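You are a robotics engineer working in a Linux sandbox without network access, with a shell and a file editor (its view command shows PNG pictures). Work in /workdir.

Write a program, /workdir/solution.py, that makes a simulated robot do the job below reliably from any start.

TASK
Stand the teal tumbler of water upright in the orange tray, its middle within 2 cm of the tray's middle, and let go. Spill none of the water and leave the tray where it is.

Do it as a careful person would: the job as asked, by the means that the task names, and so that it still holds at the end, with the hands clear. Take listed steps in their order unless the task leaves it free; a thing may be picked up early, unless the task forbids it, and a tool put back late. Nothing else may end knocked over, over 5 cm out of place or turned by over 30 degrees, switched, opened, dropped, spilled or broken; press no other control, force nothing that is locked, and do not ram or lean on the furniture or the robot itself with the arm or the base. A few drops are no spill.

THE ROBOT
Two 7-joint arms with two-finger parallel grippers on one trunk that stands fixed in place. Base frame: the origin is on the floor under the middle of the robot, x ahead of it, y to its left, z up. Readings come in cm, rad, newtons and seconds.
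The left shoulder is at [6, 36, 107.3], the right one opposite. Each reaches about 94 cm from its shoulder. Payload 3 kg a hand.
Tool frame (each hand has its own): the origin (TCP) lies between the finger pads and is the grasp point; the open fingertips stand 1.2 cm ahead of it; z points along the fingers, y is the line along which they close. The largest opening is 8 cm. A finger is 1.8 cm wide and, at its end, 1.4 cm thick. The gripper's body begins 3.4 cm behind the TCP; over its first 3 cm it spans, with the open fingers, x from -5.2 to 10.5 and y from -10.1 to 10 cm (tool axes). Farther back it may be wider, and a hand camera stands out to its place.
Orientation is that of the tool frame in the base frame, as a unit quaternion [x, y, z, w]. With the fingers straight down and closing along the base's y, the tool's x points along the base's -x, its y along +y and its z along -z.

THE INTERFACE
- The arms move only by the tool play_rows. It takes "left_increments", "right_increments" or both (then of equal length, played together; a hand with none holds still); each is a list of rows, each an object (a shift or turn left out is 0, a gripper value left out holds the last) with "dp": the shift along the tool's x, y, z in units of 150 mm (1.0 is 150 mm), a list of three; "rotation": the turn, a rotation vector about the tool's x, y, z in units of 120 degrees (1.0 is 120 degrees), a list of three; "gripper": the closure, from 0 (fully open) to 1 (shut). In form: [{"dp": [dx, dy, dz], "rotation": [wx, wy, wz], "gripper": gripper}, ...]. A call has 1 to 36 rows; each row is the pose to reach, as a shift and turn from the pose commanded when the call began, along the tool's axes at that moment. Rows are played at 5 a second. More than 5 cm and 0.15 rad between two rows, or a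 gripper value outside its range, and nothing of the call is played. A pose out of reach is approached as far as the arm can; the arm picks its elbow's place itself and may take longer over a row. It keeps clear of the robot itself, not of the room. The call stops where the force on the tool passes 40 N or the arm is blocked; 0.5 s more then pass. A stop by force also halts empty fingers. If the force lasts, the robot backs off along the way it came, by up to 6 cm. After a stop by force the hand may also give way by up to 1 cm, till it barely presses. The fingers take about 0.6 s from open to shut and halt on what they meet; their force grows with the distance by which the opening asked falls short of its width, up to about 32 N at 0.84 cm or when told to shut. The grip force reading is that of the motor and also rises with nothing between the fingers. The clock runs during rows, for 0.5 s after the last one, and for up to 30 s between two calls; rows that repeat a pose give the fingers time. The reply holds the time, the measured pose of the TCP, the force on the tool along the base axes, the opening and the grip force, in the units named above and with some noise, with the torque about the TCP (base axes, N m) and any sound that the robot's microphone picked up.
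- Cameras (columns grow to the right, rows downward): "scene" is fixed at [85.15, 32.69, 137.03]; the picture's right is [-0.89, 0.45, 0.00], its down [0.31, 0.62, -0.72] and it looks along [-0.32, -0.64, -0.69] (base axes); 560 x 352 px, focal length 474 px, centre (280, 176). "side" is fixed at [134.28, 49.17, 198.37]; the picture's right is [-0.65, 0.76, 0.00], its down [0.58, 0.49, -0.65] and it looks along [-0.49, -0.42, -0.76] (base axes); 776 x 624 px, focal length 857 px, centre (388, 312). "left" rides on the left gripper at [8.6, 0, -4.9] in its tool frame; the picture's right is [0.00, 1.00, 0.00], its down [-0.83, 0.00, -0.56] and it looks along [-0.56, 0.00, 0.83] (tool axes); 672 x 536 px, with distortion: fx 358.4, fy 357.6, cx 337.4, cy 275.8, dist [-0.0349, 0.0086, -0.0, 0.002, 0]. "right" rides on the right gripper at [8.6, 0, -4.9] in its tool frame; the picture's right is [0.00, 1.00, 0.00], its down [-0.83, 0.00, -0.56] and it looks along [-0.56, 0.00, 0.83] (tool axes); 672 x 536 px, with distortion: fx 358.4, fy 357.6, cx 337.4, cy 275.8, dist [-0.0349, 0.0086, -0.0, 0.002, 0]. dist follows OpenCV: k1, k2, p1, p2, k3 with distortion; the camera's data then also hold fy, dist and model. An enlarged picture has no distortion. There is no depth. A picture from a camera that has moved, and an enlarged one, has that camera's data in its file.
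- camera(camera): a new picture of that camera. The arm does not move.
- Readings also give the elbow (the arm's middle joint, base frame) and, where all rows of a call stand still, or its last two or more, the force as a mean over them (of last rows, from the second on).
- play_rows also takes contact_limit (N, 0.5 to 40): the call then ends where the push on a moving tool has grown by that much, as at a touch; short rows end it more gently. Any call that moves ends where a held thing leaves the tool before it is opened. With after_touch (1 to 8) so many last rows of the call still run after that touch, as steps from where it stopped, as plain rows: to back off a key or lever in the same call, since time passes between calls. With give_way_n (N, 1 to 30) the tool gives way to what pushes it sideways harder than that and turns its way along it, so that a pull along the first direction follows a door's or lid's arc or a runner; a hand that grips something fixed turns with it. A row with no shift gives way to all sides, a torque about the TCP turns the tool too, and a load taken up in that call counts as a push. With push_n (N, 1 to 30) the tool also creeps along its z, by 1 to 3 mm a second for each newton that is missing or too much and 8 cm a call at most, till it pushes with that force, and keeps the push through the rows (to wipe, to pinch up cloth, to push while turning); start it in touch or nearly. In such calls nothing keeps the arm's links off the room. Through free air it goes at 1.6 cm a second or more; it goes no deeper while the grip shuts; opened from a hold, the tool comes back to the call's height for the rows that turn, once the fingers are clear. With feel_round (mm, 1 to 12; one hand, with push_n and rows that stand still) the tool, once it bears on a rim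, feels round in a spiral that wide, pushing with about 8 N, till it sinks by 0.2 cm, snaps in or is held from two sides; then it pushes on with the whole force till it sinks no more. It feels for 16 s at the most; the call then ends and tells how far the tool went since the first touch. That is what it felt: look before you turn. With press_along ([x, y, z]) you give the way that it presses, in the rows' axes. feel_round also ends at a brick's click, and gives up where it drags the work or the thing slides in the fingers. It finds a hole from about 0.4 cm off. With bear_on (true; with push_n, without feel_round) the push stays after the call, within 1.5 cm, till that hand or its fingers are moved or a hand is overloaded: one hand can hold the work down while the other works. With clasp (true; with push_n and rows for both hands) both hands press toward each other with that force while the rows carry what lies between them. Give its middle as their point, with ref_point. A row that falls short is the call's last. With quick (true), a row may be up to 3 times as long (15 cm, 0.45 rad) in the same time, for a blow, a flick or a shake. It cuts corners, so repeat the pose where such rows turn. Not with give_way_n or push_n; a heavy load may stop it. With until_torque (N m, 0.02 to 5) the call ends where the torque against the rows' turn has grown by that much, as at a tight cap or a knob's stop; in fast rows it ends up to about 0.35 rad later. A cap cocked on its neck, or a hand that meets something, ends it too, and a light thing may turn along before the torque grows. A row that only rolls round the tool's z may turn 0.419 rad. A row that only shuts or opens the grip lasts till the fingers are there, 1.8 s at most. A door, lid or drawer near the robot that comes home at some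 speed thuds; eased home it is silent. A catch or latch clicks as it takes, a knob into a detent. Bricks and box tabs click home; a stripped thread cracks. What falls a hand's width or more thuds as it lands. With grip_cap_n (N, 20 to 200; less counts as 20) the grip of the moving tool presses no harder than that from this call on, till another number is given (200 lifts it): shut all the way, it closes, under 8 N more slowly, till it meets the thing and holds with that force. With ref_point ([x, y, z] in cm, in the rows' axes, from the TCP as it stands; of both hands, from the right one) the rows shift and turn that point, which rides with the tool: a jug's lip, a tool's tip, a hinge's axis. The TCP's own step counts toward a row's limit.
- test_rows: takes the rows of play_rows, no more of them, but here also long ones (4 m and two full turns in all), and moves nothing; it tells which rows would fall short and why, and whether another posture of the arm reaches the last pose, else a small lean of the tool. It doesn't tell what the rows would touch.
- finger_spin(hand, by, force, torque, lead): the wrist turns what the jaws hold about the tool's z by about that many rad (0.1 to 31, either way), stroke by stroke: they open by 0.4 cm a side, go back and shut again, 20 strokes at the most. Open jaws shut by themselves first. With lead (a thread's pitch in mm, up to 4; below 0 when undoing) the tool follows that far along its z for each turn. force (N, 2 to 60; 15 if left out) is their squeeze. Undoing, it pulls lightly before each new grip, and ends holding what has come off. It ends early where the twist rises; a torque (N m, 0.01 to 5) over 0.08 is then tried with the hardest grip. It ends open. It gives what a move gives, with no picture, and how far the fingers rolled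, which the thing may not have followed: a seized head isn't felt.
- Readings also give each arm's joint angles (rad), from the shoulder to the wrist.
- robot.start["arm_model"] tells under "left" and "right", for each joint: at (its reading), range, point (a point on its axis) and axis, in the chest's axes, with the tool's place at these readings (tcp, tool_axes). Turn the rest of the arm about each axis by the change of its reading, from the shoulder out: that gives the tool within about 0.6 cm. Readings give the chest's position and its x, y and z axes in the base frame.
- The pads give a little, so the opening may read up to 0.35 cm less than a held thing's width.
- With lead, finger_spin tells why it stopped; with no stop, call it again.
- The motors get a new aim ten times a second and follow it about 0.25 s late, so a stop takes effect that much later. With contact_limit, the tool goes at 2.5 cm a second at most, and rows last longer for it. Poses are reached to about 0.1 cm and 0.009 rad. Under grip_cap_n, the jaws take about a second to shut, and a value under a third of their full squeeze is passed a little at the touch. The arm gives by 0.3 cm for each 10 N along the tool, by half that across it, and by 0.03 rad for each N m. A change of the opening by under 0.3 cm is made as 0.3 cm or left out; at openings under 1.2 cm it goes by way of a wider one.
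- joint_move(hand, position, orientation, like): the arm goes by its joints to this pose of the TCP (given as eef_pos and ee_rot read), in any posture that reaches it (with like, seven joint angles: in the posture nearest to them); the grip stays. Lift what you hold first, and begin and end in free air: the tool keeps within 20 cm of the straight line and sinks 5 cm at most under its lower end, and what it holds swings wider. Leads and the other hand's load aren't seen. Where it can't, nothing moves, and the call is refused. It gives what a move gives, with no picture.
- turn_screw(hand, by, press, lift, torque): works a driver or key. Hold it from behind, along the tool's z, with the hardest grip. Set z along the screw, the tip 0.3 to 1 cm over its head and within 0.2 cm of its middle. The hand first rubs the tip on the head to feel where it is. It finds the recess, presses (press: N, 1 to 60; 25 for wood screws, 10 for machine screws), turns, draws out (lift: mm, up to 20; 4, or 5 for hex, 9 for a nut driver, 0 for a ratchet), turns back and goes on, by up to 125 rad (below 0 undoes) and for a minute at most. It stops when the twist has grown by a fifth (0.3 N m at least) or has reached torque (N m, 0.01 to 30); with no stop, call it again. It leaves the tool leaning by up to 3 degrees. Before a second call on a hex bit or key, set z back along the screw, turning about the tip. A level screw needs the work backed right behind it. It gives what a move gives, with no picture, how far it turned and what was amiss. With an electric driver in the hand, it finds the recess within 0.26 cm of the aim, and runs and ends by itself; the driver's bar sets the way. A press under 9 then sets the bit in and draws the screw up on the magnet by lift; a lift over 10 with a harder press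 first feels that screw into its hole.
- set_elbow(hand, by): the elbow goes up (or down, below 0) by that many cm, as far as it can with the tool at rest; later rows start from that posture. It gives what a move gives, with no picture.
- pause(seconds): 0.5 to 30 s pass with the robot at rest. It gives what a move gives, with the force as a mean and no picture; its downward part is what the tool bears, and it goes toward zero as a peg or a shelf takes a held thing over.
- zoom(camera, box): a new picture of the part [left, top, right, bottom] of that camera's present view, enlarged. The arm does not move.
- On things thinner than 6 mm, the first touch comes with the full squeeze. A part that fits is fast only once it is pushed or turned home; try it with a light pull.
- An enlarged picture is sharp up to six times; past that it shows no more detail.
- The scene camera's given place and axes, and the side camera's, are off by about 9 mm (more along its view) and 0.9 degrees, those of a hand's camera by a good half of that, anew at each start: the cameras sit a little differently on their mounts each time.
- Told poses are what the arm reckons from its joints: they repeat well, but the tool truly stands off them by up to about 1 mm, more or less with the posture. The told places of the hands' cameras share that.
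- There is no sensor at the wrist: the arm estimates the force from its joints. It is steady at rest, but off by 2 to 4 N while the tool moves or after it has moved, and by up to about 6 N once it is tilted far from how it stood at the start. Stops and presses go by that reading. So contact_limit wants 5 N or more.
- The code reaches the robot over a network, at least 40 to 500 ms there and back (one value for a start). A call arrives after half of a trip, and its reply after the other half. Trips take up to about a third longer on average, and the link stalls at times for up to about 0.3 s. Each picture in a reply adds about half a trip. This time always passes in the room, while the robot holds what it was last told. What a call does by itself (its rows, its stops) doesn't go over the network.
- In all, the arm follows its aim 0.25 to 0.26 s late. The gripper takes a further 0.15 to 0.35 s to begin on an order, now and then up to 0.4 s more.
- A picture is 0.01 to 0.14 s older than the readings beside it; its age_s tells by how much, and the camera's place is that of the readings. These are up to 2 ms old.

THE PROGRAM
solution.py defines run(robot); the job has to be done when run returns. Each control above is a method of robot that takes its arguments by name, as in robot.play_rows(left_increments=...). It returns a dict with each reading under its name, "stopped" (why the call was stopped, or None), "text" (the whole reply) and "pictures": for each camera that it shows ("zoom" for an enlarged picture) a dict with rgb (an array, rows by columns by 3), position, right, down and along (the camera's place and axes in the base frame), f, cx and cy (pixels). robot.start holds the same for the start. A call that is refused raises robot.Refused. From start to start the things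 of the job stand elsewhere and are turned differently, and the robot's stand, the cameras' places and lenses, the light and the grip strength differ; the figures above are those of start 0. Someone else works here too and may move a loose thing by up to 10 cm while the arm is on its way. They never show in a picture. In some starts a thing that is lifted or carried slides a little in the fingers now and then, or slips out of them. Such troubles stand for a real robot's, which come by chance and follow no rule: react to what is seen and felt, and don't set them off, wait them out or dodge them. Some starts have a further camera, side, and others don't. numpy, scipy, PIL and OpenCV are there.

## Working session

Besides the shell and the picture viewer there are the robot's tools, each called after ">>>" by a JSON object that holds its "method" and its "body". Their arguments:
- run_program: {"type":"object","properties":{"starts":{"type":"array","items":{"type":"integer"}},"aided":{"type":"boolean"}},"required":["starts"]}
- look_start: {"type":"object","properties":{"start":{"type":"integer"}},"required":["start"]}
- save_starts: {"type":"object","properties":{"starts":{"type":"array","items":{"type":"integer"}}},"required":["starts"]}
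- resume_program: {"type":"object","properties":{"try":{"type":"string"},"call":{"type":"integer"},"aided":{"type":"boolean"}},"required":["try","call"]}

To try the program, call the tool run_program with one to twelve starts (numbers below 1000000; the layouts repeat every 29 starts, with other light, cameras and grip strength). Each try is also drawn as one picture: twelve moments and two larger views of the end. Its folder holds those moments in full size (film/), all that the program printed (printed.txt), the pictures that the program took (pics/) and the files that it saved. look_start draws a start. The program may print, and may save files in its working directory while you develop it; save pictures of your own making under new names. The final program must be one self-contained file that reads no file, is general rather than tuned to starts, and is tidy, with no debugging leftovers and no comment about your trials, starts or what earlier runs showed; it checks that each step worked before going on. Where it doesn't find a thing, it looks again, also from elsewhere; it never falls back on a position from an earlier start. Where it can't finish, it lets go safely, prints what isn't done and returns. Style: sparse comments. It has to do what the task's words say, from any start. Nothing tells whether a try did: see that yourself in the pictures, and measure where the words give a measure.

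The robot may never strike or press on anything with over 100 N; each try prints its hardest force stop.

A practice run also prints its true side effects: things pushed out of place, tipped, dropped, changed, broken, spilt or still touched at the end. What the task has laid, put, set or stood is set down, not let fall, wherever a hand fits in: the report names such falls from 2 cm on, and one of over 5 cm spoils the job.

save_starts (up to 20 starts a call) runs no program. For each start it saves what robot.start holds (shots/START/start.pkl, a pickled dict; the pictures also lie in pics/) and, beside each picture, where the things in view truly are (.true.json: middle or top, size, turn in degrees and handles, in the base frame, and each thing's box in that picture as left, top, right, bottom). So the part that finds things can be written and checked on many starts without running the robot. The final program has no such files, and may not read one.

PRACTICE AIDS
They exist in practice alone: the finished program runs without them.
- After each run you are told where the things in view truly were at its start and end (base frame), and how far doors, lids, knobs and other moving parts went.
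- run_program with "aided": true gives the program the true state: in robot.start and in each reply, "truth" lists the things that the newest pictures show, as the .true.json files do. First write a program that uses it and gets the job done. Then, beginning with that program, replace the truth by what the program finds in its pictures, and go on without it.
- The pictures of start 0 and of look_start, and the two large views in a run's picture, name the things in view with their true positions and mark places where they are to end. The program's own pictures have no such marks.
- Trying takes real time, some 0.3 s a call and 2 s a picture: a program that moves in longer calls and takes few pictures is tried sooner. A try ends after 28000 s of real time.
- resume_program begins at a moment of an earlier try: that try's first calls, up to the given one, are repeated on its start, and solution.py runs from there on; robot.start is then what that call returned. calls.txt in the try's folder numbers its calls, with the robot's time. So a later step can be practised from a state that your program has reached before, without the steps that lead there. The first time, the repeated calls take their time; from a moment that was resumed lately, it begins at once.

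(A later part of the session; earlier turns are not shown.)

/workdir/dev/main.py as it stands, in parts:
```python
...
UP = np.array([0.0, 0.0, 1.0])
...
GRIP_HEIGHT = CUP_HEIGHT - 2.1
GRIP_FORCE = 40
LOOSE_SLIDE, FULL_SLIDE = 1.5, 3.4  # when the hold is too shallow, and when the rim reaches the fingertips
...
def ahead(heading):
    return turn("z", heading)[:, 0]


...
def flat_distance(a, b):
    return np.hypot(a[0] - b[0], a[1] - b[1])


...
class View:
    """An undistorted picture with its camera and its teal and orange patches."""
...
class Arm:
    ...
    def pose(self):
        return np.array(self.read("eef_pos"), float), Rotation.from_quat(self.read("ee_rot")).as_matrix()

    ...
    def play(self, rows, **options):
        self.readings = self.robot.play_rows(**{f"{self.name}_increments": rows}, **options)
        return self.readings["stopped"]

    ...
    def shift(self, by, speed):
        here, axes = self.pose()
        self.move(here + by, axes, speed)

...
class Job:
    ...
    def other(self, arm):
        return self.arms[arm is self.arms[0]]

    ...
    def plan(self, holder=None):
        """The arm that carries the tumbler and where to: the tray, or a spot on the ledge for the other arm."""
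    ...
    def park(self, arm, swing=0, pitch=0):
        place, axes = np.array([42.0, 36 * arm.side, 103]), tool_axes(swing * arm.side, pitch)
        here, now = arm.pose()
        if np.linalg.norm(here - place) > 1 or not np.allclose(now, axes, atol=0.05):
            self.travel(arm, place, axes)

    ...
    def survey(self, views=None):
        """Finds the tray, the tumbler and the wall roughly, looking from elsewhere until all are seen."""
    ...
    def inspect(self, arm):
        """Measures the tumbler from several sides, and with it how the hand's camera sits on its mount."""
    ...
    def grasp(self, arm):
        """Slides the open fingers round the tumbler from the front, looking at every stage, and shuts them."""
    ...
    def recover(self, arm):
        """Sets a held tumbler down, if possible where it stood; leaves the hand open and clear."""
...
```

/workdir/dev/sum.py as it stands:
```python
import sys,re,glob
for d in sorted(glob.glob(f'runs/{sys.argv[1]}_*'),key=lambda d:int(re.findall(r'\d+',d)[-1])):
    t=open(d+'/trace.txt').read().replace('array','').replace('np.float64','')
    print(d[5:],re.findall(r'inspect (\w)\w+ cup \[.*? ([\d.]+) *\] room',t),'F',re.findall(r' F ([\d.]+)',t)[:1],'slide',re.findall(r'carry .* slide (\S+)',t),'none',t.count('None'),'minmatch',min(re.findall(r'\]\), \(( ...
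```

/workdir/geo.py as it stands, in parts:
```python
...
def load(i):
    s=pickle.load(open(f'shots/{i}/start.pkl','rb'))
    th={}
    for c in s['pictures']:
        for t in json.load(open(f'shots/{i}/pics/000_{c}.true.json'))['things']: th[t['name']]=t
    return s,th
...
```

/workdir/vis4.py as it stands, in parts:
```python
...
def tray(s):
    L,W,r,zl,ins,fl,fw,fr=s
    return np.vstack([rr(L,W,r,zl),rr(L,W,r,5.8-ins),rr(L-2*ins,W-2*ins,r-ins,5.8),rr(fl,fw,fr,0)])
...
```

>>> {"method": "run_program", "body": {"starts": [101,102,103,104,105,106,107,108,109,110,111,112]}}

```text
start 101: the program ran to its end; ended at 75 s after 43 calls; force stops 0; side effects: none; picture: runs/013_start101/film.png
truly, at the start (base frame, cm): teal tumbler middle [59.8, -28.2, 70.1], turned -42.0 degrees; tray top [80.8, -9.7, 65.5], turned -136.0 degrees; flush knob middle [69.8, -31.3, 104.4], slid to -0.0 (shut 0.0, open 0.8); washer inlet knob middle [28.1, -68.4, 100.0], turned to 0.0 degrees (shut 0.0, open 90.0); orange tray middle [80.8, -9.7, 68.0], turned -136.0 degrees; inlet hose middle [29.9, -67.3, 60.9]
truly, at the end (base frame, cm): teal tumbler middle [80.9, -9.6, 70.5], turned -42.0 degrees; tray top [80.8, -9.7, 65.5], turned -136.0 degrees; orange tray middle [80.8, -9.7, 68.0], turned -136.0 degrees; flush knob middle [69.8, -31.3, 104.4], slid to -0.0 (shut 0.0, open 0.8); hand spray lever middle [82.5, 0.7, 47.3], turned to -0.0 degrees (shut 0.0, open 8.0); angle valve knob middle [75.7, -0.4, 45.9], turned to 0.0 degrees (shut 0.0, open 90.0); chrome hand spray middle [80.5, 2.6, 45.1], turned -135.0 degrees
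truly, parts that move: flush knob slides from 0 (shut) to 8 (open) mm: -0 at the start, -0 to -0 on the way, -0 at the end; washer inlet knob turns from 0 (shut) to 90 (open) degrees: 0 at the start, 0 to 0 on the way, 0 at the end; toilet lid turns from 0 (shut) to 98 (open) degrees: -0 at the start, -0 to -0 on the way, -0 at the end; toilet seat turns from 0 (shut) to 96 (open) degrees: -0 at the start, -0 to -0 on the way, -0 at the end; angle valve knob turns from 0 (shut) to 90 (open) degrees: 0 at the start, 0 to 0 on the way, 0 at the end; hand spray lever turns from 0 (shut) to 8 (open) degrees: -0 at the start, -0 to -0 on the way, -0 at the end
Done: the tumbler stands in the middle of the tray.

start 102: the program ran to its end; ended at 116 s after 80 calls; force stops 0; side effects: something was spilt; picture: runs/013_start102/film.png
truly, at the start (base frame, cm): teal tumbler middle [76.2, 12.4, 70.1], turned 169.0 degrees; tray top [69.0, 35.2, 65.5], turned -91.0 degrees; flush knob middle [76.5, 12.2, 104.4], slid to -0.0 (shut 0.0, open 0.8); orange tray middle [69.0, 35.2, 68.0], turned -91.0 degrees; tap lever middle [70.0, 80.0, 110.1], turned to 0.0 degrees (shut 0.0, open 90.0)
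truly, at the end (base frame, cm): teal tumbler middle [68.9, 35.2, 70.5], turned 170.0 degrees; tray top [69.0, 35.2, 65.5], turned -91.0 degrees; orange tray middle [69.0, 35.2, 68.0], turned -91.0 degrees; washer inlet knob middle [73.2, -43.5, 100.0], turned to 0.0 degrees (shut 0.0, open 90.0); flush knob middle [76.5, 12.2, 104.4], slid to -0.0 (shut 0.0, open 0.8); hand spray lever middle [62.9, 43.8, 47.3], turned to -0.0 degrees (shut 0.0, open 8.0); angle valve knob middle [58.9, 38.2, 45.9], turned to 0.0 degrees (shut 0.0, open 90.0); chrome hand spray middle [60.1, 43.8, 45.1], turned -90.0 degrees
truly, parts that move: flush knob slides from 0 (shut) to 8 (open) mm: -0 at the start, -0 to -0 on the way, -0 at the end; tap lever turns from 0 (shut) to 90 (open) degrees: 0 at the start, 0 to 0 on the way, 0 at the end; angle valve knob turns from 0 (shut) to 90 (open) degrees: 0 at the start, 0 to 0 on the way, 0 at the end; hand spray lever turns from 0 (shut) to 8 (open) degrees: -0 at the start, -0 to -0 on the way, -0 at the end; toilet seat turns from 0 (shut) to 96 (open) degrees: -0 at the start, -0 to -0 on the way, -0 at the end; toilet lid turns from 0 (shut) to 98 (open) degrees: -0 at the start, -0 to -0 on the way, -0 at the end; washer inlet knob turns from 0 (shut) to 90 (open) degrees: 0 at the start, 0 to 0 on the way, 0 at the end
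Setback: the left hand did not get there (stopped in row 7 (left hand): the held thing left the tool; the commanded pose is now the measured one)
Done: the tumbler stands in the middle of the tray.

start 103: the program ran to its end; ended at 88 s after 43 calls; force stops 0; side effects: none; picture: runs/013_start103/film.png
truly, at the start (base frame, cm): teal tumbler middle [71.3, -4.5, 70.1], turned 36.0 degrees; tray top [67.0, 33.9, 65.5], turned -84.0 degrees; orange tray middle [67.0, 33.9, 68.0], turned -84.0 degrees; inlet hose middle [73.7, -41.5, 60.9]
truly, at the end (base frame, cm): teal tumbler middle [67.1, 34.0, 70.5], turned 37.0 degrees; tray top [67.0, 33.9, 65.5], turned -84.0 degrees; orange tray middle [67.0, 33.9, 68.0], turned -84.0 degrees; angle valve knob middle [58.9, 38.2, 45.9], turned to 0.0 degrees (shut 0.0, open 90.0); hand spray lever middle [62.9, 43.8, 47.3], turned to -0.0 degrees (shut 0.0, open 8.0); chrome hand spray middle [60.1, 43.8, 45.1], turned -90.0 degrees
truly, parts that move: toilet seat turns from 0 (shut) to 96 (open) degrees: -0 at the start, -0 to -0 on the way, -0 at the end; toilet lid turns from 0 (shut) to 98 (open) degrees: -0 at the start, -0 to -0 on the way, -0 at the end; hand spray lever turns from 0 (shut) to 8 (open) degrees: -0 at the start, -0 to -0 on the way, -0 at the end; angle valve knob turns from 0 (shut) to 90 (open) degrees: 0 at the start, 0 to 0 on the way, 0 at the end
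Done: the tumbler stands in the middle of the tray.

start 104: the program ran to its end; ended at 81 s after 43 calls; force stops 0; side effects: none; picture: runs/013_start104/film.png
truly, at the start (base frame, cm): teal tumbler middle [57.6, -32.5, 70.1], turned -81.0 degrees; tray top [80.8, -9.7, 65.5], turned -136.0 degrees; flush knob middle [69.8, -31.3, 104.4], slid to -0.0 (shut 0.0, open 0.8); orange tray middle [80.8, -9.7, 68.0], turned -136.0 degrees; angle valve knob middle [75.7, -0.4, 45.9], turned to 0.0 degrees (shut 0.0, open 90.0); hand spray lever middle [82.5, 0.7, 47.3], turned to -0.0 degrees (shut 0.0, open 8.0); chrome hand spray middle [80.5, 2.6, 45.1], turned -135.0 degrees
truly, at the end (base frame, cm): teal tumbler middle [80.9, -9.6, 70.5], turned -80.0 degrees; tray top [80.8, -9.7, 65.5], turned -136.0 degrees; orange tray middle [80.8, -9.7, 68.0], turned -136.0 degrees; flush knob middle [69.8, -31.3, 104.4], slid to -0.0 (shut 0.0, open 0.8); hand spray lever middle [82.5, 0.7, 47.3], turned to -0.0 degrees (shut 0.0, open 8.0); angle valve knob middle [75.7, -0.4, 45.9], turned to 0.0 degrees (shut 0.0, open 90.0); chrome hand spray middle [80.5, 2.6, 45.1], turned -135.0 degrees
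truly, parts that move: flush knob slides from 0 (shut) to 8 (open) mm: -0 at the start, -0 to -0 on the way, -0 at the end; angle valve knob turns from 0 (shut) to 90 (open) degrees: 0 at the start, 0 to 0 on the way, 0 at the end; hand spray lever turns from 0 (shut) to 8 (open) degrees: -0 at the start, -0 to -0 on the way, -0 at the end; toilet lid turns from 0 (shut) to 98 (open) degrees: -0 at the start, -0 to -0 on the way, -0 at the end; toilet seat turns from 0 (shut) to 96 (open) degrees: -0 at the start, -0 to -0 on the way, -0 at the end
Done: the tumbler stands in the middle of the tray.

start 105: the program ran to its end; ended at 70 s after 43 calls; force stops 0; side effects: none; picture: runs/013_start105/film.png
truly, at the start (base frame, cm): teal tumbler middle [72.8, 3.7, 70.1], turned -27.0 degrees; tray top [68.9, 30.3, 65.5], turned -91.0 degrees; flush knob middle [76.5, 7.2, 104.4], slid to -0.0 (shut 0.0, open 0.8); orange tray middle [68.9, 30.3, 68.0], turned -91.0 degrees
truly, at the end (base frame, cm): teal tumbler middle [69.1, 30.2, 70.5], turned -26.0 degrees; tray top [68.9, 30.3, 65.5], turned -91.0 degrees; orange tray middle [68.9, 30.3, 68.0], turned -91.0 degrees; flush knob middle [76.5, 7.2, 104.4], slid to -0.0 (shut 0.0, open 0.8); hand spray lever middle [62.9, 38.8, 47.3], turned to -0.0 degrees (shut 0.0, open 8.0); angle valve knob middle [58.9, 33.2, 45.9], turned to 0.0 degrees (shut 0.0, open 90.0); chrome hand spray middle [60.1, 38.8, 45.1], turned -90.0 degrees
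truly, parts that move: flush knob slides from 0 (shut) to 8 (open) mm: -0 at the start, -0 to -0 on the way, -0 at the end; toilet lid turns from 0 (shut) to 98 (open) degrees: -0 at the start, -0 to -0 on the way, -0 at the end; angle valve knob turns from 0 (shut) to 90 (open) degrees: 0 at the start, 0 to 0 on the way, 0 at the end; toilet seat turns from 0 (shut) to 96 (open) degrees: -0 at the start, -0 to -0 on the way, -0 at the end; hand spray lever turns from 0 (shut) to 8 (open) degrees: -0 at the start, -0 to -0 on the way, -0 at the end
Done: the tumbler stands in the middle of the tray.

start 106: the program ran to its end; ended at 83 s after 44 calls; force stops 0; side effects: none; picture: runs/013_start106/film.png
truly, at the start (base frame, cm): teal tumbler middle [54.2, -36.8, 70.1], turned 76.0 degrees; tray top [80.8, -9.7, 65.5], turned -136.0 degrees; flush knob middle [69.8, -31.3, 104.4], slid to -0.0 (shut 0.0, open 0.8); washer inlet knob middle [28.1, -68.4, 100.0], turned to 0.0 degrees (shut 0.0, open 90.0)
truly, at the end (base frame, cm): teal tumbler middle [81.1, -9.5, 70.5], turned 76.0 degrees; tray top [80.8, -9.7, 65.5], turned -136.0 degrees; orange tray middle [80.8, -9.7, 68.0], turned -136.0 degrees; flush knob middle [69.8, -31.3, 104.4], slid to -0.0 (shut 0.0, open 0.8); hand spray lever middle [82.5, 0.7, 47.3], turned to -0.0 degrees (shut 0.0, open 8.0); angle valve knob middle [75.7, -0.4, 45.9], turned to 0.0 degrees (shut 0.0, open 90.0); chrome hand spray middle [80.5, 2.6, 45.1], turned -135.0 degrees
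truly, parts that move: flush knob slides from 0 (shut) to 8 (open) mm: -0 at the start, -0 to -0 on the way, -0 at the end; washer inlet knob turns from 0 (shut) to 90 (open) degrees: 0 at the start, 0 to 0 on the way, 0 at the end; toilet seat turns from 0 (shut) to 96 (open) degrees: -0 at the start, -0 to -0 on the way, -0 at the end; toilet lid turns from 0 (shut) to 98 (open) degrees: -0 at the start, -0 to -0 on the way, -0 at the end; hand spray lever turns from 0 (shut) to 8 (open) degrees: -0 at the start, -0 to -0 on the way, -0 at the end; angle valve knob turns from 0 (shut) to 90 (open) degrees: 0 at the start, 0 to 0 on the way, 0 at the end
Done: the tumbler stands in the middle of the tray.

start 107: the program ran to its end; ended at 77 s after 42 calls; force stops 0; side effects: none; picture: runs/013_start107/film.png
truly, at the start (base frame, cm): teal tumbler middle [61.2, -29.6, 70.1], turned -128.0 degrees; tray top [80.9, -7.6, 65.5], turned 47.0 degrees; flush knob middle [69.8, -31.3, 104.4], slid to -0.0 (shut 0.0, open 0.8); washer inlet knob middle [28.1, -68.4, 100.0], turned to 0.0 degrees (shut 0.0, open 90.0); orange tray middle [80.9, -7.6, 68.0], turned 47.0 degrees
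truly, at the end (base frame, cm): teal tumbler middle [80.9, -7.3, 70.5], turned -128.0 degrees; tray top [80.9, -7.6, 65.5], turned 47.0 degrees; orange tray middle [80.9, -7.6, 68.0], turned 47.0 degrees; flush knob middle [69.8, -31.3, 104.4], slid to -0.0 (shut 0.0, open 0.8); hand spray lever middle [82.5, 0.7, 47.3], turned to -0.0 degrees (shut 0.0, open 8.0); angle valve knob middle [75.7, -0.4, 45.9], turned to 0.0 degrees (shut 0.0, open 90.0); chrome hand spray middle [80.5, 2.6, 45.1], turned -135.0 degrees
truly, parts that move: flush knob slides from 0 (shut) to 8 (open) mm: -0 at the start, -0 to -0 on the way, -0 at the end; washer inlet knob turns from 0 (shut) to 90 (open) degrees: 0 at the start, 0 to 0 on the way, 0 at the end; toilet lid turns from 0 (shut) to 98 (open) degrees: -0 at the start, -0 to -0 on the way, -0 at the end; toilet seat turns from 0 (shut) to 96 (open) degrees: -0 at the start, -0 to -0 on the way, -0 at the end; angle valve knob turns from 0 (shut) to 90 (open) degrees: 0 at the start, 0 to 0 on the way, 0 at the end; hand spray lever turns from 0 (shut) to 8 (open) degrees: -0 at the start, -0 to -0 on the way, -0 at the end
Done: the tumbler stands in the middle of the tray.

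start 108: the program ran to its end; ended at 94 s after 46 calls; force stops 0; side effects: none; picture: runs/013_start108/film.png
truly, at the start (base frame, cm): teal tumbler middle [77.2, -8.0, 70.1], turned -140.0 degrees; tray top [73.8, 31.6, 65.5], turned -91.0 degrees; flush knob middle [81.5, 7.2, 104.4], slid to -0.0 (shut 0.0, open 0.8); orange tray middle [73.8, 31.6, 68.0], turned -91.0 degrees
truly, at the end (base frame, cm): teal tumbler middle [73.6, 31.9, 70.5], turned -140.0 degrees; orange tray middle [73.8, 31.6, 68.0], turned -91.0 degrees; flush knob middle [81.5, 7.2, 104.4], slid to -0.0 (shut 0.0, open 0.8); hand spray lever middle [67.9, 38.8, 47.3], turned to -0.0 degrees (shut 0.0, open 8.0); angle valve knob middle [63.9, 33.2, 45.9], turned to 0.0 degrees (shut 0.0, open 90.0); chrome hand spray middle [65.1, 38.8, 45.1], turned -90.0 degrees
truly, parts that move: flush knob slides from 0 (shut) to 8 (open) mm: -0 at the start, -0 to -0 on the way, -0 at the end; toilet seat turns from 0 (shut) to 96 (open) degrees: -0 at the start, -0 to -0 on the way, -0 at the end; angle valve knob turns from 0 (shut) to 90 (open) degrees: 0 at the start, 0 to 0 on the way, 0 at the end; hand spray lever turns from 0 (shut) to 8 (open) degrees: -0 at the start, -0 to -0 on the way, -0 at the end
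Done: the tumbler stands in the middle of the tray.

start 109: the program ran to its end; ended at 111 s after 79 calls; force stops 0; side effects: something was spilt; picture: runs/013_start109/film.png
truly, at the start (base frame, cm): teal tumbler middle [73.9, 2.5, 70.1], turned 168.0 degrees; tray top [68.9, 40.3, 65.5], turned -91.0 degrees; orange tray middle [68.9, 40.3, 68.0], turned -91.0 degrees; flush knob middle [76.5, 17.2, 104.4], slid to -0.0 (shut 0.0, open 0.8); inlet hose middle [73.7, -36.5, 60.9]
truly, at the end (base frame, cm): teal tumbler middle [69.0, 40.5, 70.5], turned 170.0 degrees; tray top [69.0, 40.3, 65.5], turned -91.0 degrees; orange tray middle [69.0, 40.3, 68.0], turned -91.0 degrees; washer inlet knob middle [73.2, -38.5, 100.0], turned to 0.0 degrees (shut 0.0, open 90.0); flush knob middle [76.5, 17.2, 104.4], slid to -0.0 (shut 0.0, open 0.8); hand spray lever middle [62.9, 48.8, 47.3], turned to -0.0 degrees (shut 0.0, open 8.0); angle valve knob middle [58.9, 43.2, 45.9], turned to 0.0 degrees (shut 0.0, open 90.0); chrome hand spray middle [60.1, 48.8, 45.1], turned -90.0 degrees
truly, parts that move: flush knob slides from 0 (shut) to 8 (open) mm: -0 at the start, -0 to -0 on the way, -0 at the end; hand spray lever turns from 0 (shut) to 8 (open) degrees: -0 at the start, -0 to -0 on the way, -0 at the end; angle valve knob turns from 0 (shut) to 90 (open) degrees: 0 at the start, 0 to 0 on the way, 0 at the end; washer inlet knob turns from 0 (shut) to 90 (open) degrees: 0 at the start, 0 to 0 on the way, 0 at the end
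Setback: the left hand did not get there (stopped in row 9 (left hand): the held thing left the tool; the commanded pose is now the measured one)
Done: the tumbler stands in the middle of the tray.

start 110: the program ran to its end; ended at 74 s after 43 calls; force stops 0; side effects: none; picture: runs/013_start110/film.png
truly, at the start (base frame, cm): teal tumbler middle [66.0, -26.4, 70.1], turned 29.0 degrees; tray top [80.8, -9.7, 65.5], turned -136.0 degrees; flush knob middle [69.8, -31.3, 104.4], slid to -0.0 (shut 0.0, open 0.8); washer inlet knob middle [28.1, -68.4, 100.0], turned to 0.0 degrees (shut 0.0, open 90.0); orange tray middle [80.8, -9.7, 68.0], turned -136.0 degrees; toilet lid middle [41.2, -1.7, 44.6], turned to -0.0 degrees (shut 0.0, open 98.0)
truly, at the end (base frame, cm): teal tumbler middle [81.0, -9.6, 70.5], turned 30.0 degrees; tray top [80.8, -9.7, 65.5], turned -136.0 degrees; orange tray middle [80.8, -9.7, 68.0], turned -136.0 degrees; flush knob middle [69.8, -31.3, 104.4], slid to -0.0 (shut 0.0, open 0.8); hand spray lever middle [82.5, 0.7, 47.3], turned to -0.0 degrees (shut 0.0, open 8.0); angle valve knob middle [75.7, -0.4, 45.9], turned to 0.0 degrees (shut 0.0, open 90.0); chrome hand spray middle [80.5, 2.6, 45.1], turned -135.0 degrees
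truly, parts that move: flush knob slides from 0 (shut) to 8 (open) mm: -0 at the start, -0 to -0 on the way, -0 at the end; washer inlet knob turns from 0 (shut) to 90 (open) degrees: 0 at the start, 0 to 0 on the way, 0 at the end; toilet lid turns from 0 (shut) to 98 (open) degrees: -0 at the start, -0 to -0 on the way, -0 at the end; angle valve knob turns from 0 (shut) to 90 (open) degrees: 0 at the start, 0 to 0 on the way, 0 at the end; toilet seat turns from 0 (shut) to 96 (open) degrees: -0 at the start, -0 to -0 on the way, -0 at the end; hand spray lever turns from 0 (shut) to 8 (open) degrees: -0 at the start, -0 to -0 on the way, -0 at the end
Done: the tumbler stands in the middle of the tray.

start 111: the program ran to its end; ended at 84 s after 43 calls; force stops 0; side effects: none; picture: runs/013_start111/film.png
truly, at the start (base frame, cm): teal tumbler middle [78.0, 2.9, 70.1], turned 57.0 degrees; tray top [73.9, 35.3, 65.5], turned -91.0 degrees; orange tray middle [73.9, 35.3, 68.0], turned -91.0 degrees; flush knob middle [81.5, 12.2, 104.4], slid to -0.0 (shut 0.0, open 0.8)
truly, at the end (base frame, cm): teal tumbler middle [74.0, 35.4, 70.5], turned 57.0 degrees; tray top [74.0, 35.2, 65.5], turned -91.0 degrees; orange tray middle [74.0, 35.2, 68.0], turned -91.0 degrees; flush knob middle [81.5, 12.2, 104.4], slid to -0.0 (shut 0.0, open 0.8); hand spray lever middle [67.9, 43.8, 47.3], turned to -0.0 degrees (shut 0.0, open 8.0); angle valve knob middle [63.9, 38.2, 45.9], turned to 0.0 degrees (shut 0.0, open 90.0); chrome hand spray middle [65.1, 43.8, 45.1], turned -90.0 degrees
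truly, parts that move: flush knob slides from 0 (shut) to 8 (open) mm: -0 at the start, -0 to -0 on the way, -0 at the end; toilet seat turns from 0 (shut) to 96 (open) degrees: -0 at the start, -0 to -0 on the way, -0 at the end; toilet lid turns from 0 (shut) to 98 (open) degrees: -0 at the start, -0 to -0 on the way, -0 at the end; angle valve knob turns from 0 (shut) to 90 (open) degrees: 0 at the start, 0 to 0 on the way, 0 at the end; hand spray lever turns from 0 (shut) to 8 (open) degrees: -0 at the start, -0 to -0 on the way, -0 at the end
Done: the tumbler stands in the middle of the tray.

start 112: the program ran to its end; ended at 142 s after 82 calls; force stops 0; side effects: spilled 5 ml or g; something was spilt; picture: runs/013_start112/film.png
truly, at the start (base frame, cm): teal tumbler middle [76.2, -1.9, 70.1], turned -6.0 degrees; tray top [68.9, 35.3, 65.5], turned -91.0 degrees; orange tray middle [68.9, 35.3, 68.0], turned -91.0 degrees; flush knob middle [76.5, 12.2, 104.4], slid to -0.0 (shut 0.0, open 0.8); inlet hose middle [73.7, -41.5, 60.9]; hand spray lever middle [62.9, 43.8, 47.3], turned to -0.0 degrees (shut 0.0, open 8.0); angle valve knob middle [58.9, 38.2, 45.9], turned to 0.0 degrees (shut 0.0, open 90.0); chrome hand spray middle [60.1, 43.8, 45.1], turned -90.0 degrees
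truly, at the end (base frame, cm): teal tumbler middle [69.1, 35.2, 70.5], turned -3.0 degrees; tray top [69.0, 35.3, 65.5], turned -91.0 degrees; orange tray middle [69.0, 35.3, 68.0], turned -91.0 degrees; flush knob middle [76.5, 12.2, 104.4], slid to -0.0 (shut 0.0, open 0.8); hand spray lever middle [62.9, 43.8, 47.3], turned to -0.0 degrees (shut 0.0, open 8.0); angle valve knob middle [58.9, 38.2, 45.9], turned to 0.0 degrees (shut 0.0, open 90.0); chrome hand spray middle [60.1, 43.8, 45.1], turned -90.0 degrees
truly, parts that move: flush knob slides from 0 (shut) to 8 (open) mm: -0 at the start, -0 to -0 on the way, -0 at the end; hand spray lever turns from 0 (shut) to 8 (open) degrees: -0 at the start, -0 to -0 on the way, -0 at the end; angle valve knob turns from 0 (shut) to 90 (open) degrees: 0 at the start, 0 to 0 on the way, 0 at the end; toilet lid turns from 0 (shut) to 98 (open) degrees: -0 at the start, -0 to -0 on the way, -0 at the end; toilet seat turns from 0 (shut) to 96 (open) degrees: -0 at the start, -0 to -0 on the way, -0 at the end
Setback: the left hand did not get there (stopped in row 13 (left hand): the held thing left the tool; the commanded pose is now the measured one)
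Done: the tumbler stands in the middle of the tray.
```

```bash
cd /workdir; python dev/sum.py 013 | cut -c1-230; python - <<'E'
import pickle,numpy as np
for s in (102,109,112):
    st,log=pickle.load(open(f'runs/013_start{s}/log.pkl','rb'))
    i=[i for i,(n,k,r) in enumerate(log) if 'left the tool' in (r.get('stopped') or '')][0]
    for j in range(i-3,i+2):
        n,k,r=log[j]
        if n!='camera': print(s,j+1,n,len(k.get('left_increments',[])),r['clock'],*[r['left_'+x] for x in ('eef_pos','wrist_force','gripper_width','finger_force')])
    print(log[i][2]['text'].split('\n')[-3:][-1][:50],[l for l in log[i][2]['text'].split('\n') if 'sound' in l or 'hear' in l or 'thud' in l])
E
grep -h -e inspect runs/013_start1{02,09,12}/trace.txt | cut -c1-70
```

```text
013_start101 [('r', '64.94')] F ['37.2'] slide ['0.03'] none 0 minmatch 0.92 touch ['0.02'] off ['0.16'] []
013_start102 [('l', '65.27'), ('l', '65.37')] F ['29.5'] slide ['-0.00'] none 0 minmatch 0.85 touch ['0.00'] off ['0.08'] ['[31] carry TROUBLE the left hand did not get there (stopped ']
013_start103 [('l', '65.04')] F ['29.0'] slide ['0.01'] none 0 minmatch 0.86 touch ['0.04'] off ['0.10'] []
013_start104 [('r', '65.18')] F ['29.6'] slide ['0.03'] none 0 minmatch 0.89 touch ['0.01'] off ['0.19'] []
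013_start105 [('l', '65.06')] F ['36.9'] slide ['-0.03'] none 0 minmatch 0.81 touch ['0.00'] off ['0.25'] []
013_start106 [('r', '65.21')] F ['27.1'] slide ['-0.01'] none 0 minmatch 0.86 touch ['0.04'] off ['0.38'] []
013_start107 [('r', '65.14')] F ['29.7'] slide ['0.05'] none 0 minmatch 0.9 touch ['0.01'] off ['0.20'] []
013_start108 [('l', '65.5')] F ['23.4'] slide ['-0.02'] none 0 minmatch 0.87 touch ['-0.08'] off ['0.27'] []
013_start109 [('l', '65.36'), ('l', '65.24')] F ['21.3'] slide ['-0.03'] none 0 minmatch 0.87 touch ['0.03'] off ['0.13'] ['[31] carry TROUBLE the left hand did not get there (stopped ']
013_start110 [('r', '65.')] F ['37.4'] slide ['0.02'] none 0 minmatch 0.91 touch ['-0.01'] off ['0.19'] []
013_start111 [('l', '65.3')] F ['34.6'] slide ['-0.01'] none 0 minmatch 0.72 touch ['-0.10'] off ['0.04'] []
013_start112 [('l', '65.28'), ('l', '65.13')] F ['24.1'] slide ['0.01'] none 0 minmatch 0.86 touch ['0.02'] off ['0.19'] ['[33] carry TROUBLE the left hand did not get there (stopped ']
102 28 play_rows 7 44.8 [76.15, 12.43, 73.18] [-1.9, 2.5, 0.6] 7.22 28.6
102 29 pause 0 45.9 [76.15, 12.43, 73.18] [-2.0, 2.5, 0.6] 7.22 29.5
102 31 play_rows 9 48.1 [74.93, 12.47, 79.9] [-2.0, 2.7, -0.2] 2.23 0.2
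102 32 pause 0 49.2 [74.94, 12.47, 79.9] [-2.0, 1.9, 0.9] 0.0 21.2
stopped in row 7 (left hand): the held thing left  []
109 28 play_rows 7 41.6 [73.9, 2.48, 73.27] [-1.4, 0.1, -0.3] 7.22 21.3
109 29 pause 0 42.6 [73.9, 2.48, 73.27] [-1.5, 0.2, -0.4] 7.22 21.3
109 31 play_rows 9 45.2 [73.79, 2.51, 81.1] [-1.3, -0.6, -0.6] 2.86 0.1
109 32 pause 0 46.2 [73.78, 2.51, 81.11] [-1.7, -0.5, -0.4] 0.0 11.2
stopped in row 9 (left hand): the held thing left  []
112 30 play_rows 9 54.0 [74.73, -1.85, 80.9] [-0.8, 0.1, -2.7] 7.15 24.4
112 31 pause 0 55.4 [74.73, -1.84, 80.91] [-0.7, -0.7, -1.8] 7.15 24.5
112 33 play_rows 25 59.5 [71.7, 16.35, 81.2] [-0.1, -1.3, -0.1] 2.14 0.1
112 34 pause 0 60.9 [71.68, 16.33, 81.21] [0.0, -1.2, 0.3] 0.0 17.4
stopped in row 13 (left hand): the held thing left []
[15] inspect left cup [76.14 12.44 65.27] room 3.8 tray [68.75 35.3  6
[52] inspect left cup [75.2  13.07 65.37] room 4.6 tray [68.84 35.28 6
[15] inspect left cup [73.84  2.53 65.36] room 6.2 tray [69.74 41.13 6
[51] inspect left cup [73.8   4.1  65.24] room 6.2 tray [68.9  40.48 6
[14] inspect left cup [76.1  -1.88 65.28] room 3.8 tray [68.7  35.27 6
[54] inspect left cup [72.27  8.78 65.13] room 7.6 tray [68.87 35.25 6
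```

```bash
cd /workdir; sed -i 's/^GRIP_FORCE = 40/GRIP_FORCE = 20/' dev/main.py; cat > dev/drop.py <<'E'


_cups = {54: 4.0, 56: 3.0, 57: 5.0, 71: 4.0, 70: 3.0, 67: 5.0}
def run(robot):
    j = Job(robot)
    j.survey([View(p) for p in robot.start["pictures"].values()])
    h = _cups[int([t for t in robot.start['truth'] if 'tumbler' in t['name']][0]['centre'][0])]
    for n in range(3):
        arm = j.plan()[0]
        j.park(j.other(arm)); j.inspect(arm); j.grasp(arm)
        try:
            arm.shift(h * UP, 7)
            al = np.cross(UP, ahead(j.wall[0])); al = al * np.sign((j.tray[:3] - j.cup) @ al) * (1 if n != 1 else -1)
            d = al @ arm.pose()[1] / 15
            before = j.cup.copy()
            arm.play([{"dp": (d * x).tolist(), "gripper": g} for x, g in ((.3, 1), (1.2, 0), (2.8, 0), (4.8, 0), (6.8, 0), (8.4, 0), (9.3, 0), (9.6, 0))])
        except Trouble as t: print('trouble', str(t)[-110:-50])
        j.recover(arm); j.survey()
        print('height', h, 'moved', round(flat_distance(j.cup, before), 1), end='; ')
E
cat dev/main.py dev/drop.py > solution.py
```

```text
(no output)
```

>>> {"method": "run_program", "body": {"starts": [19,26,17,16,11,5], "aided": true}}

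```text
start 19: the program ran to its end; ended at 146 s after 114 calls; force stops 0; side effects: teal tumbler was let fall 4 cm into its place; picture: runs/014_start19/film.png
truly, at the start (base frame, cm): teal tumbler middle [54.2, -36.8, 70.1], turned 76.0 degrees; tray top [80.8, -9.7, 65.5], turned -136.0 degrees; flush knob middle [69.8, -31.3, 104.4], slid to -0.0 (shut 0.0, open 0.8); orange tray middle [80.8, -9.7, 68.0], turned -136.0 degrees
truly, at the end (base frame, cm): teal tumbler middle [55.5, -35.8, 70.1], turned 76.0 degrees; tray top [80.8, -9.7, 65.5], turned -136.0 degrees; flush knob middle [69.8, -31.3, 104.4], slid to -0.0 (shut 0.0, open 0.8); orange tray middle [80.8, -9.7, 68.0], turned -136.0 degrees
truly, parts that move: flush knob slides from 0 (shut) to 8 (open) mm: -0 at the start, -0 to -0 on the way, -0 at the end; toilet seat turns from 0 (shut) to 96 (open) degrees: -0 at the start, -0 to -0 on the way, -0 at the end; toilet lid turns from 0 (shut) to 98 (open) degrees: -0 at the start, -0 to -0 on the way, -0 at the end
height 4.0 moved 1.2; height 4.0 moved 1.3; height 4.0 moved 1.6;

start 26: the program ran to its end; ended at 170 s after 115 calls; force stops 0; side effects: none; picture: runs/014_start26/film.png
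truly, at the start (base frame, cm): teal tumbler middle [56.5, -32.4, 70.1], turned -96.0 degrees; tray top [80.8, -9.7, 65.5], turned -136.0 degrees; flush knob middle [69.8, -31.3, 104.4], slid to -0.0 (shut 0.0, open 0.8); washer inlet knob middle [28.1, -68.4, 100.0], turned to 0.0 degrees (shut 0.0, open 90.0); orange tray middle [80.8, -9.7, 68.0], turned -136.0 degrees
truly, at the end (base frame, cm): teal tumbler middle [62.5, -25.9, 70.1], turned -97.0 degrees; tray top [80.8, -9.7, 65.5], turned -136.0 degrees; flush knob middle [69.8, -31.3, 104.4], slid to -0.0 (shut 0.0, open 0.8); orange tray middle [80.8, -9.7, 68.0], turned -136.0 degrees; angle valve knob middle [75.7, -0.4, 45.9], turned to 0.0 degrees (shut 0.0, open 90.0)
truly, parts that move: flush knob slides from 0 (shut) to 8 (open) mm: -0 at the start, -0 to -0 on the way, -0 at the end; washer inlet knob turns from 0 (shut) to 90 (open) degrees: 0 at the start, 0 to 0 on the way, 0 at the end; toilet lid turns from 0 (shut) to 98 (open) degrees: -0 at the start, -0 to -0 on the way, -0 at the end; toilet seat turns from 0 (shut) to 96 (open) degrees: -0 at the start, -0 to -0 on the way, -0 at the end; angle valve knob turns from 0 (shut) to 90 (open) degrees: 0 at the start, 0 to 0 on the way, 0 at the end; hand spray lever turns from 0 (shut) to 8 (open) degrees: -0 at the start, -0 to -0 on the way, -0 at the end
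height 3.0 moved 9.0; height 3.0 moved 9.2; height 3.0 moved 9.1;

start 17: the program ran to its end; ended at 141 s after 115 calls; force stops 0; side effects: teal tumbler was let fall 5 cm into its place; picture: runs/014_start17/film.png
truly, at the start (base frame, cm): teal tumbler middle [57.6, -32.5, 70.1], turned -81.0 degrees; tray top [80.8, -9.7, 65.5], turned -136.0 degrees; orange tray middle [80.8, -9.7, 68.0], turned -136.0 degrees; flush knob middle [69.8, -31.3, 104.4], slid to -0.0 (shut 0.0, open 0.8); washer inlet knob middle [28.1, -68.4, 100.0], turned to 0.0 degrees (shut 0.0, open 90.0); inlet hose middle [29.9, -67.3, 60.9]; angle valve knob middle [75.7, -0.4, 45.9], turned to 0.0 degrees (shut 0.0, open 90.0)
truly, at the end (base frame, cm): teal tumbler middle [58.0, -32.2, 70.1], turned -81.0 degrees; tray top [80.8, -9.7, 65.5], turned -136.0 degrees; flush knob middle [69.8, -31.3, 104.4], slid to -0.0 (shut 0.0, open 0.8); orange tray middle [80.8, -9.7, 68.0], turned -136.0 degrees; angle valve knob middle [75.7, -0.4, 45.9], turned to 0.0 degrees (shut 0.0, open 90.0)
truly, parts that move: flush knob slides from 0 (shut) to 8 (open) mm: -0 at the start, -0 to -0 on the way, -0 at the end; washer inlet knob turns from 0 (shut) to 90 (open) degrees: 0 at the start, 0 to 0 on the way, 0 at the end; angle valve knob turns from 0 (shut) to 90 (open) degrees: 0 at the start, 0 to 0 on the way, 0 at the end; toilet lid turns from 0 (shut) to 98 (open) degrees: -0 at the start, -0 to -0 on the way, -0 at the end; toilet seat turns from 0 (shut) to 96 (open) degrees: -0 at the start, -0 to -0 on the way, -0 at the end; hand spray lever turns from 0 (shut) to 8 (open) degrees: -0 at the start, -0 to -0 on the way, -0 at the end
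height 5.0 moved 0.6; height 5.0 moved 1.3; height 5.0 moved 1.1;

start 16: the program ran to its end; ended at 149 s after 116 calls; force stops 0; side effects: teal tumbler was let fall 4 cm into its place; picture: runs/014_start16/film.png
truly, at the start (base frame, cm): teal tumbler middle [71.3, -4.5, 70.1], turned 36.0 degrees; tray top [67.0, 33.9, 65.5], turned -84.0 degrees; orange tray middle [67.0, 33.9, 68.0], turned -84.0 degrees; flush knob middle [76.5, 12.2, 104.4], slid to -0.0 (shut 0.0, open 0.8); washer inlet knob middle [73.2, -43.5, 100.0], turned to 0.0 degrees (shut 0.0, open 90.0); inlet hose middle [73.7, -41.5, 60.9]
truly, at the end (base frame, cm): teal tumbler middle [71.3, -2.6, 70.1], turned 35.0 degrees; tray top [67.0, 33.9, 65.5], turned -84.0 degrees; flush knob middle [76.5, 12.2, 104.4], slid to -0.0 (shut 0.0, open 0.8); orange tray middle [67.0, 33.9, 68.0], turned -84.0 degrees; washer inlet knob middle [73.2, -43.5, 100.0], turned to 0.0 degrees (shut 0.0, open 90.0)
truly, parts that move: flush knob slides from 0 (shut) to 8 (open) mm: -0 at the start, -0 to -0 on the way, -0 at the end; washer inlet knob turns from 0 (shut) to 90 (open) degrees: 0 at the start, 0 to 0 on the way, 0 at the end; toilet seat turns from 0 (shut) to 96 (open) degrees: -0 at the start, -0 to -0 on the way, -0 at the end; toilet lid turns from 0 (shut) to 98 (open) degrees: -0 at the start, -0 to -0 on the way, -0 at the end
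height 4.0 moved 1.7; height 4.0 moved 0.9; height 4.0 moved 1.3;

start 11: the program ran to its end; ended at 189 s after 114 calls; force stops 0; side effects: none; picture: runs/014_start11/film.png
truly, at the start (base frame, cm): teal tumbler middle [70.6, -12.6, 70.1], turned -37.0 degrees; tray top [66.7, 33.2, 65.5], turned 91.0 degrees; washer lid middle [42.2, -68.0, 62.4], turned to -0.0 degrees (shut 0.0, open 104.0); orange tray middle [66.7, 33.2, 68.0], turned 91.0 degrees; flush knob middle [76.5, 12.2, 104.4], slid to -0.0 (shut 0.0, open 0.8); wash timer middle [70.1, -64.2, 64.1], turned to 0.0 degrees (shut 0.0, open 270.0); drain dial middle [70.1, -80.0, 64.1], turned to 0.0 degrees (shut 0.0, open 60.0); washer inlet knob middle [73.2, -43.5, 100.0], turned to 0.0 degrees (shut 0.0, open 90.0); inlet hose middle [73.7, -41.5, 60.9]
truly, at the end (base frame, cm): teal tumbler middle [71.5, -3.6, 70.1], turned -51.0 degrees; tray top [66.7, 33.2, 65.5], turned 91.0 degrees; flush knob middle [76.5, 12.2, 104.4], slid to -0.0 (shut 0.0, open 0.8); washer inlet knob middle [73.2, -43.5, 100.0], turned to 0.0 degrees (shut 0.0, open 90.0); orange tray middle [66.7, 33.2, 68.0], turned 91.0 degrees; inlet hose middle [73.7, -41.5, 60.9]
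truly, parts that move: washer lid turns from 0 (shut) to 104 (open) degrees: -0 at the start, -0 to -0 on the way, -0 at the end; flush knob slides from 0 (shut) to 8 (open) mm: -0 at the start, -0 to -0 on the way, -0 at the end; wash timer turns from 0 (shut) to 270 (open) degrees: 0 at the start, 0 to 0 on the way, 0 at the end; drain dial turns from 0 (shut) to 60 (open) degrees: 0 at the start, 0 to 0 on the way, 0 at the end; washer inlet knob turns from 0 (shut) to 90 (open) degrees: 0 at the start, 0 to 0 on the way, 0 at the end; toilet seat turns from 0 (shut) to 96 (open) degrees: -0 at the start, -0 to -0 on the way, -0 at the end; toilet lid turns from 0 (shut) to 98 (open) degrees: -0 at the start, -0 to -0 on the way, -0 at the end
height 3.0 moved 8.9; height 3.0 moved 9.3; height 3.0 moved 9.2;

start 5: the program ran to its end; ended at 147 s after 115 calls; force stops 0; side effects: teal tumbler was let fall 4 cm into its place; picture: runs/014_start5/film.png
truly, at the start (base frame, cm): teal tumbler middle [67.4, -14.5, 70.1], turned 93.0 degrees; tray top [69.0, 30.2, 65.5], turned -91.0 degrees; orange tray middle [69.0, 30.2, 68.0], turned -91.0 degrees; flush knob middle [76.5, 7.2, 104.4], slid to -0.0 (shut 0.0, open 0.8); hand spray lever middle [62.9, 38.8, 47.3], turned to -0.0 degrees (shut 0.0, open 8.0); chrome hand spray middle [60.1, 38.8, 45.1], turned -90.0 degrees; angle valve knob middle [58.9, 33.2, 45.9], turned to 0.0 degrees (shut 0.0, open 90.0)
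truly, at the end (base frame, cm): teal tumbler middle [67.0, -14.5, 70.1], turned 101.0 degrees; tray top [69.0, 30.2, 65.5], turned -91.0 degrees; flush knob middle [76.5, 7.2, 104.4], slid to -0.0 (shut 0.0, open 0.8); orange tray middle [69.0, 30.2, 68.0], turned -91.0 degrees
truly, parts that move: flush knob slides from 0 (shut) to 8 (open) mm: -0 at the start, -0 to -0 on the way, -0 at the end; hand spray lever turns from 0 (shut) to 8 (open) degrees: -0 at the start, -0 to -0 on the way, -0 at the end; angle valve knob turns from 0 (shut) to 90 (open) degrees: 0 at the start, 0 to 0 on the way, 0 at the end; toilet seat turns from 0 (shut) to 96 (open) degrees: -0 at the start, -0 to -0 on the way, -0 at the end; toilet lid turns from 0 (shut) to 98 (open) degrees: -0 at the start, -0 to -0 on the way, -0 at the end
height 5.0 moved 0.6; height 5.0 moved 1.9; height 5.0 moved 0.5;
```

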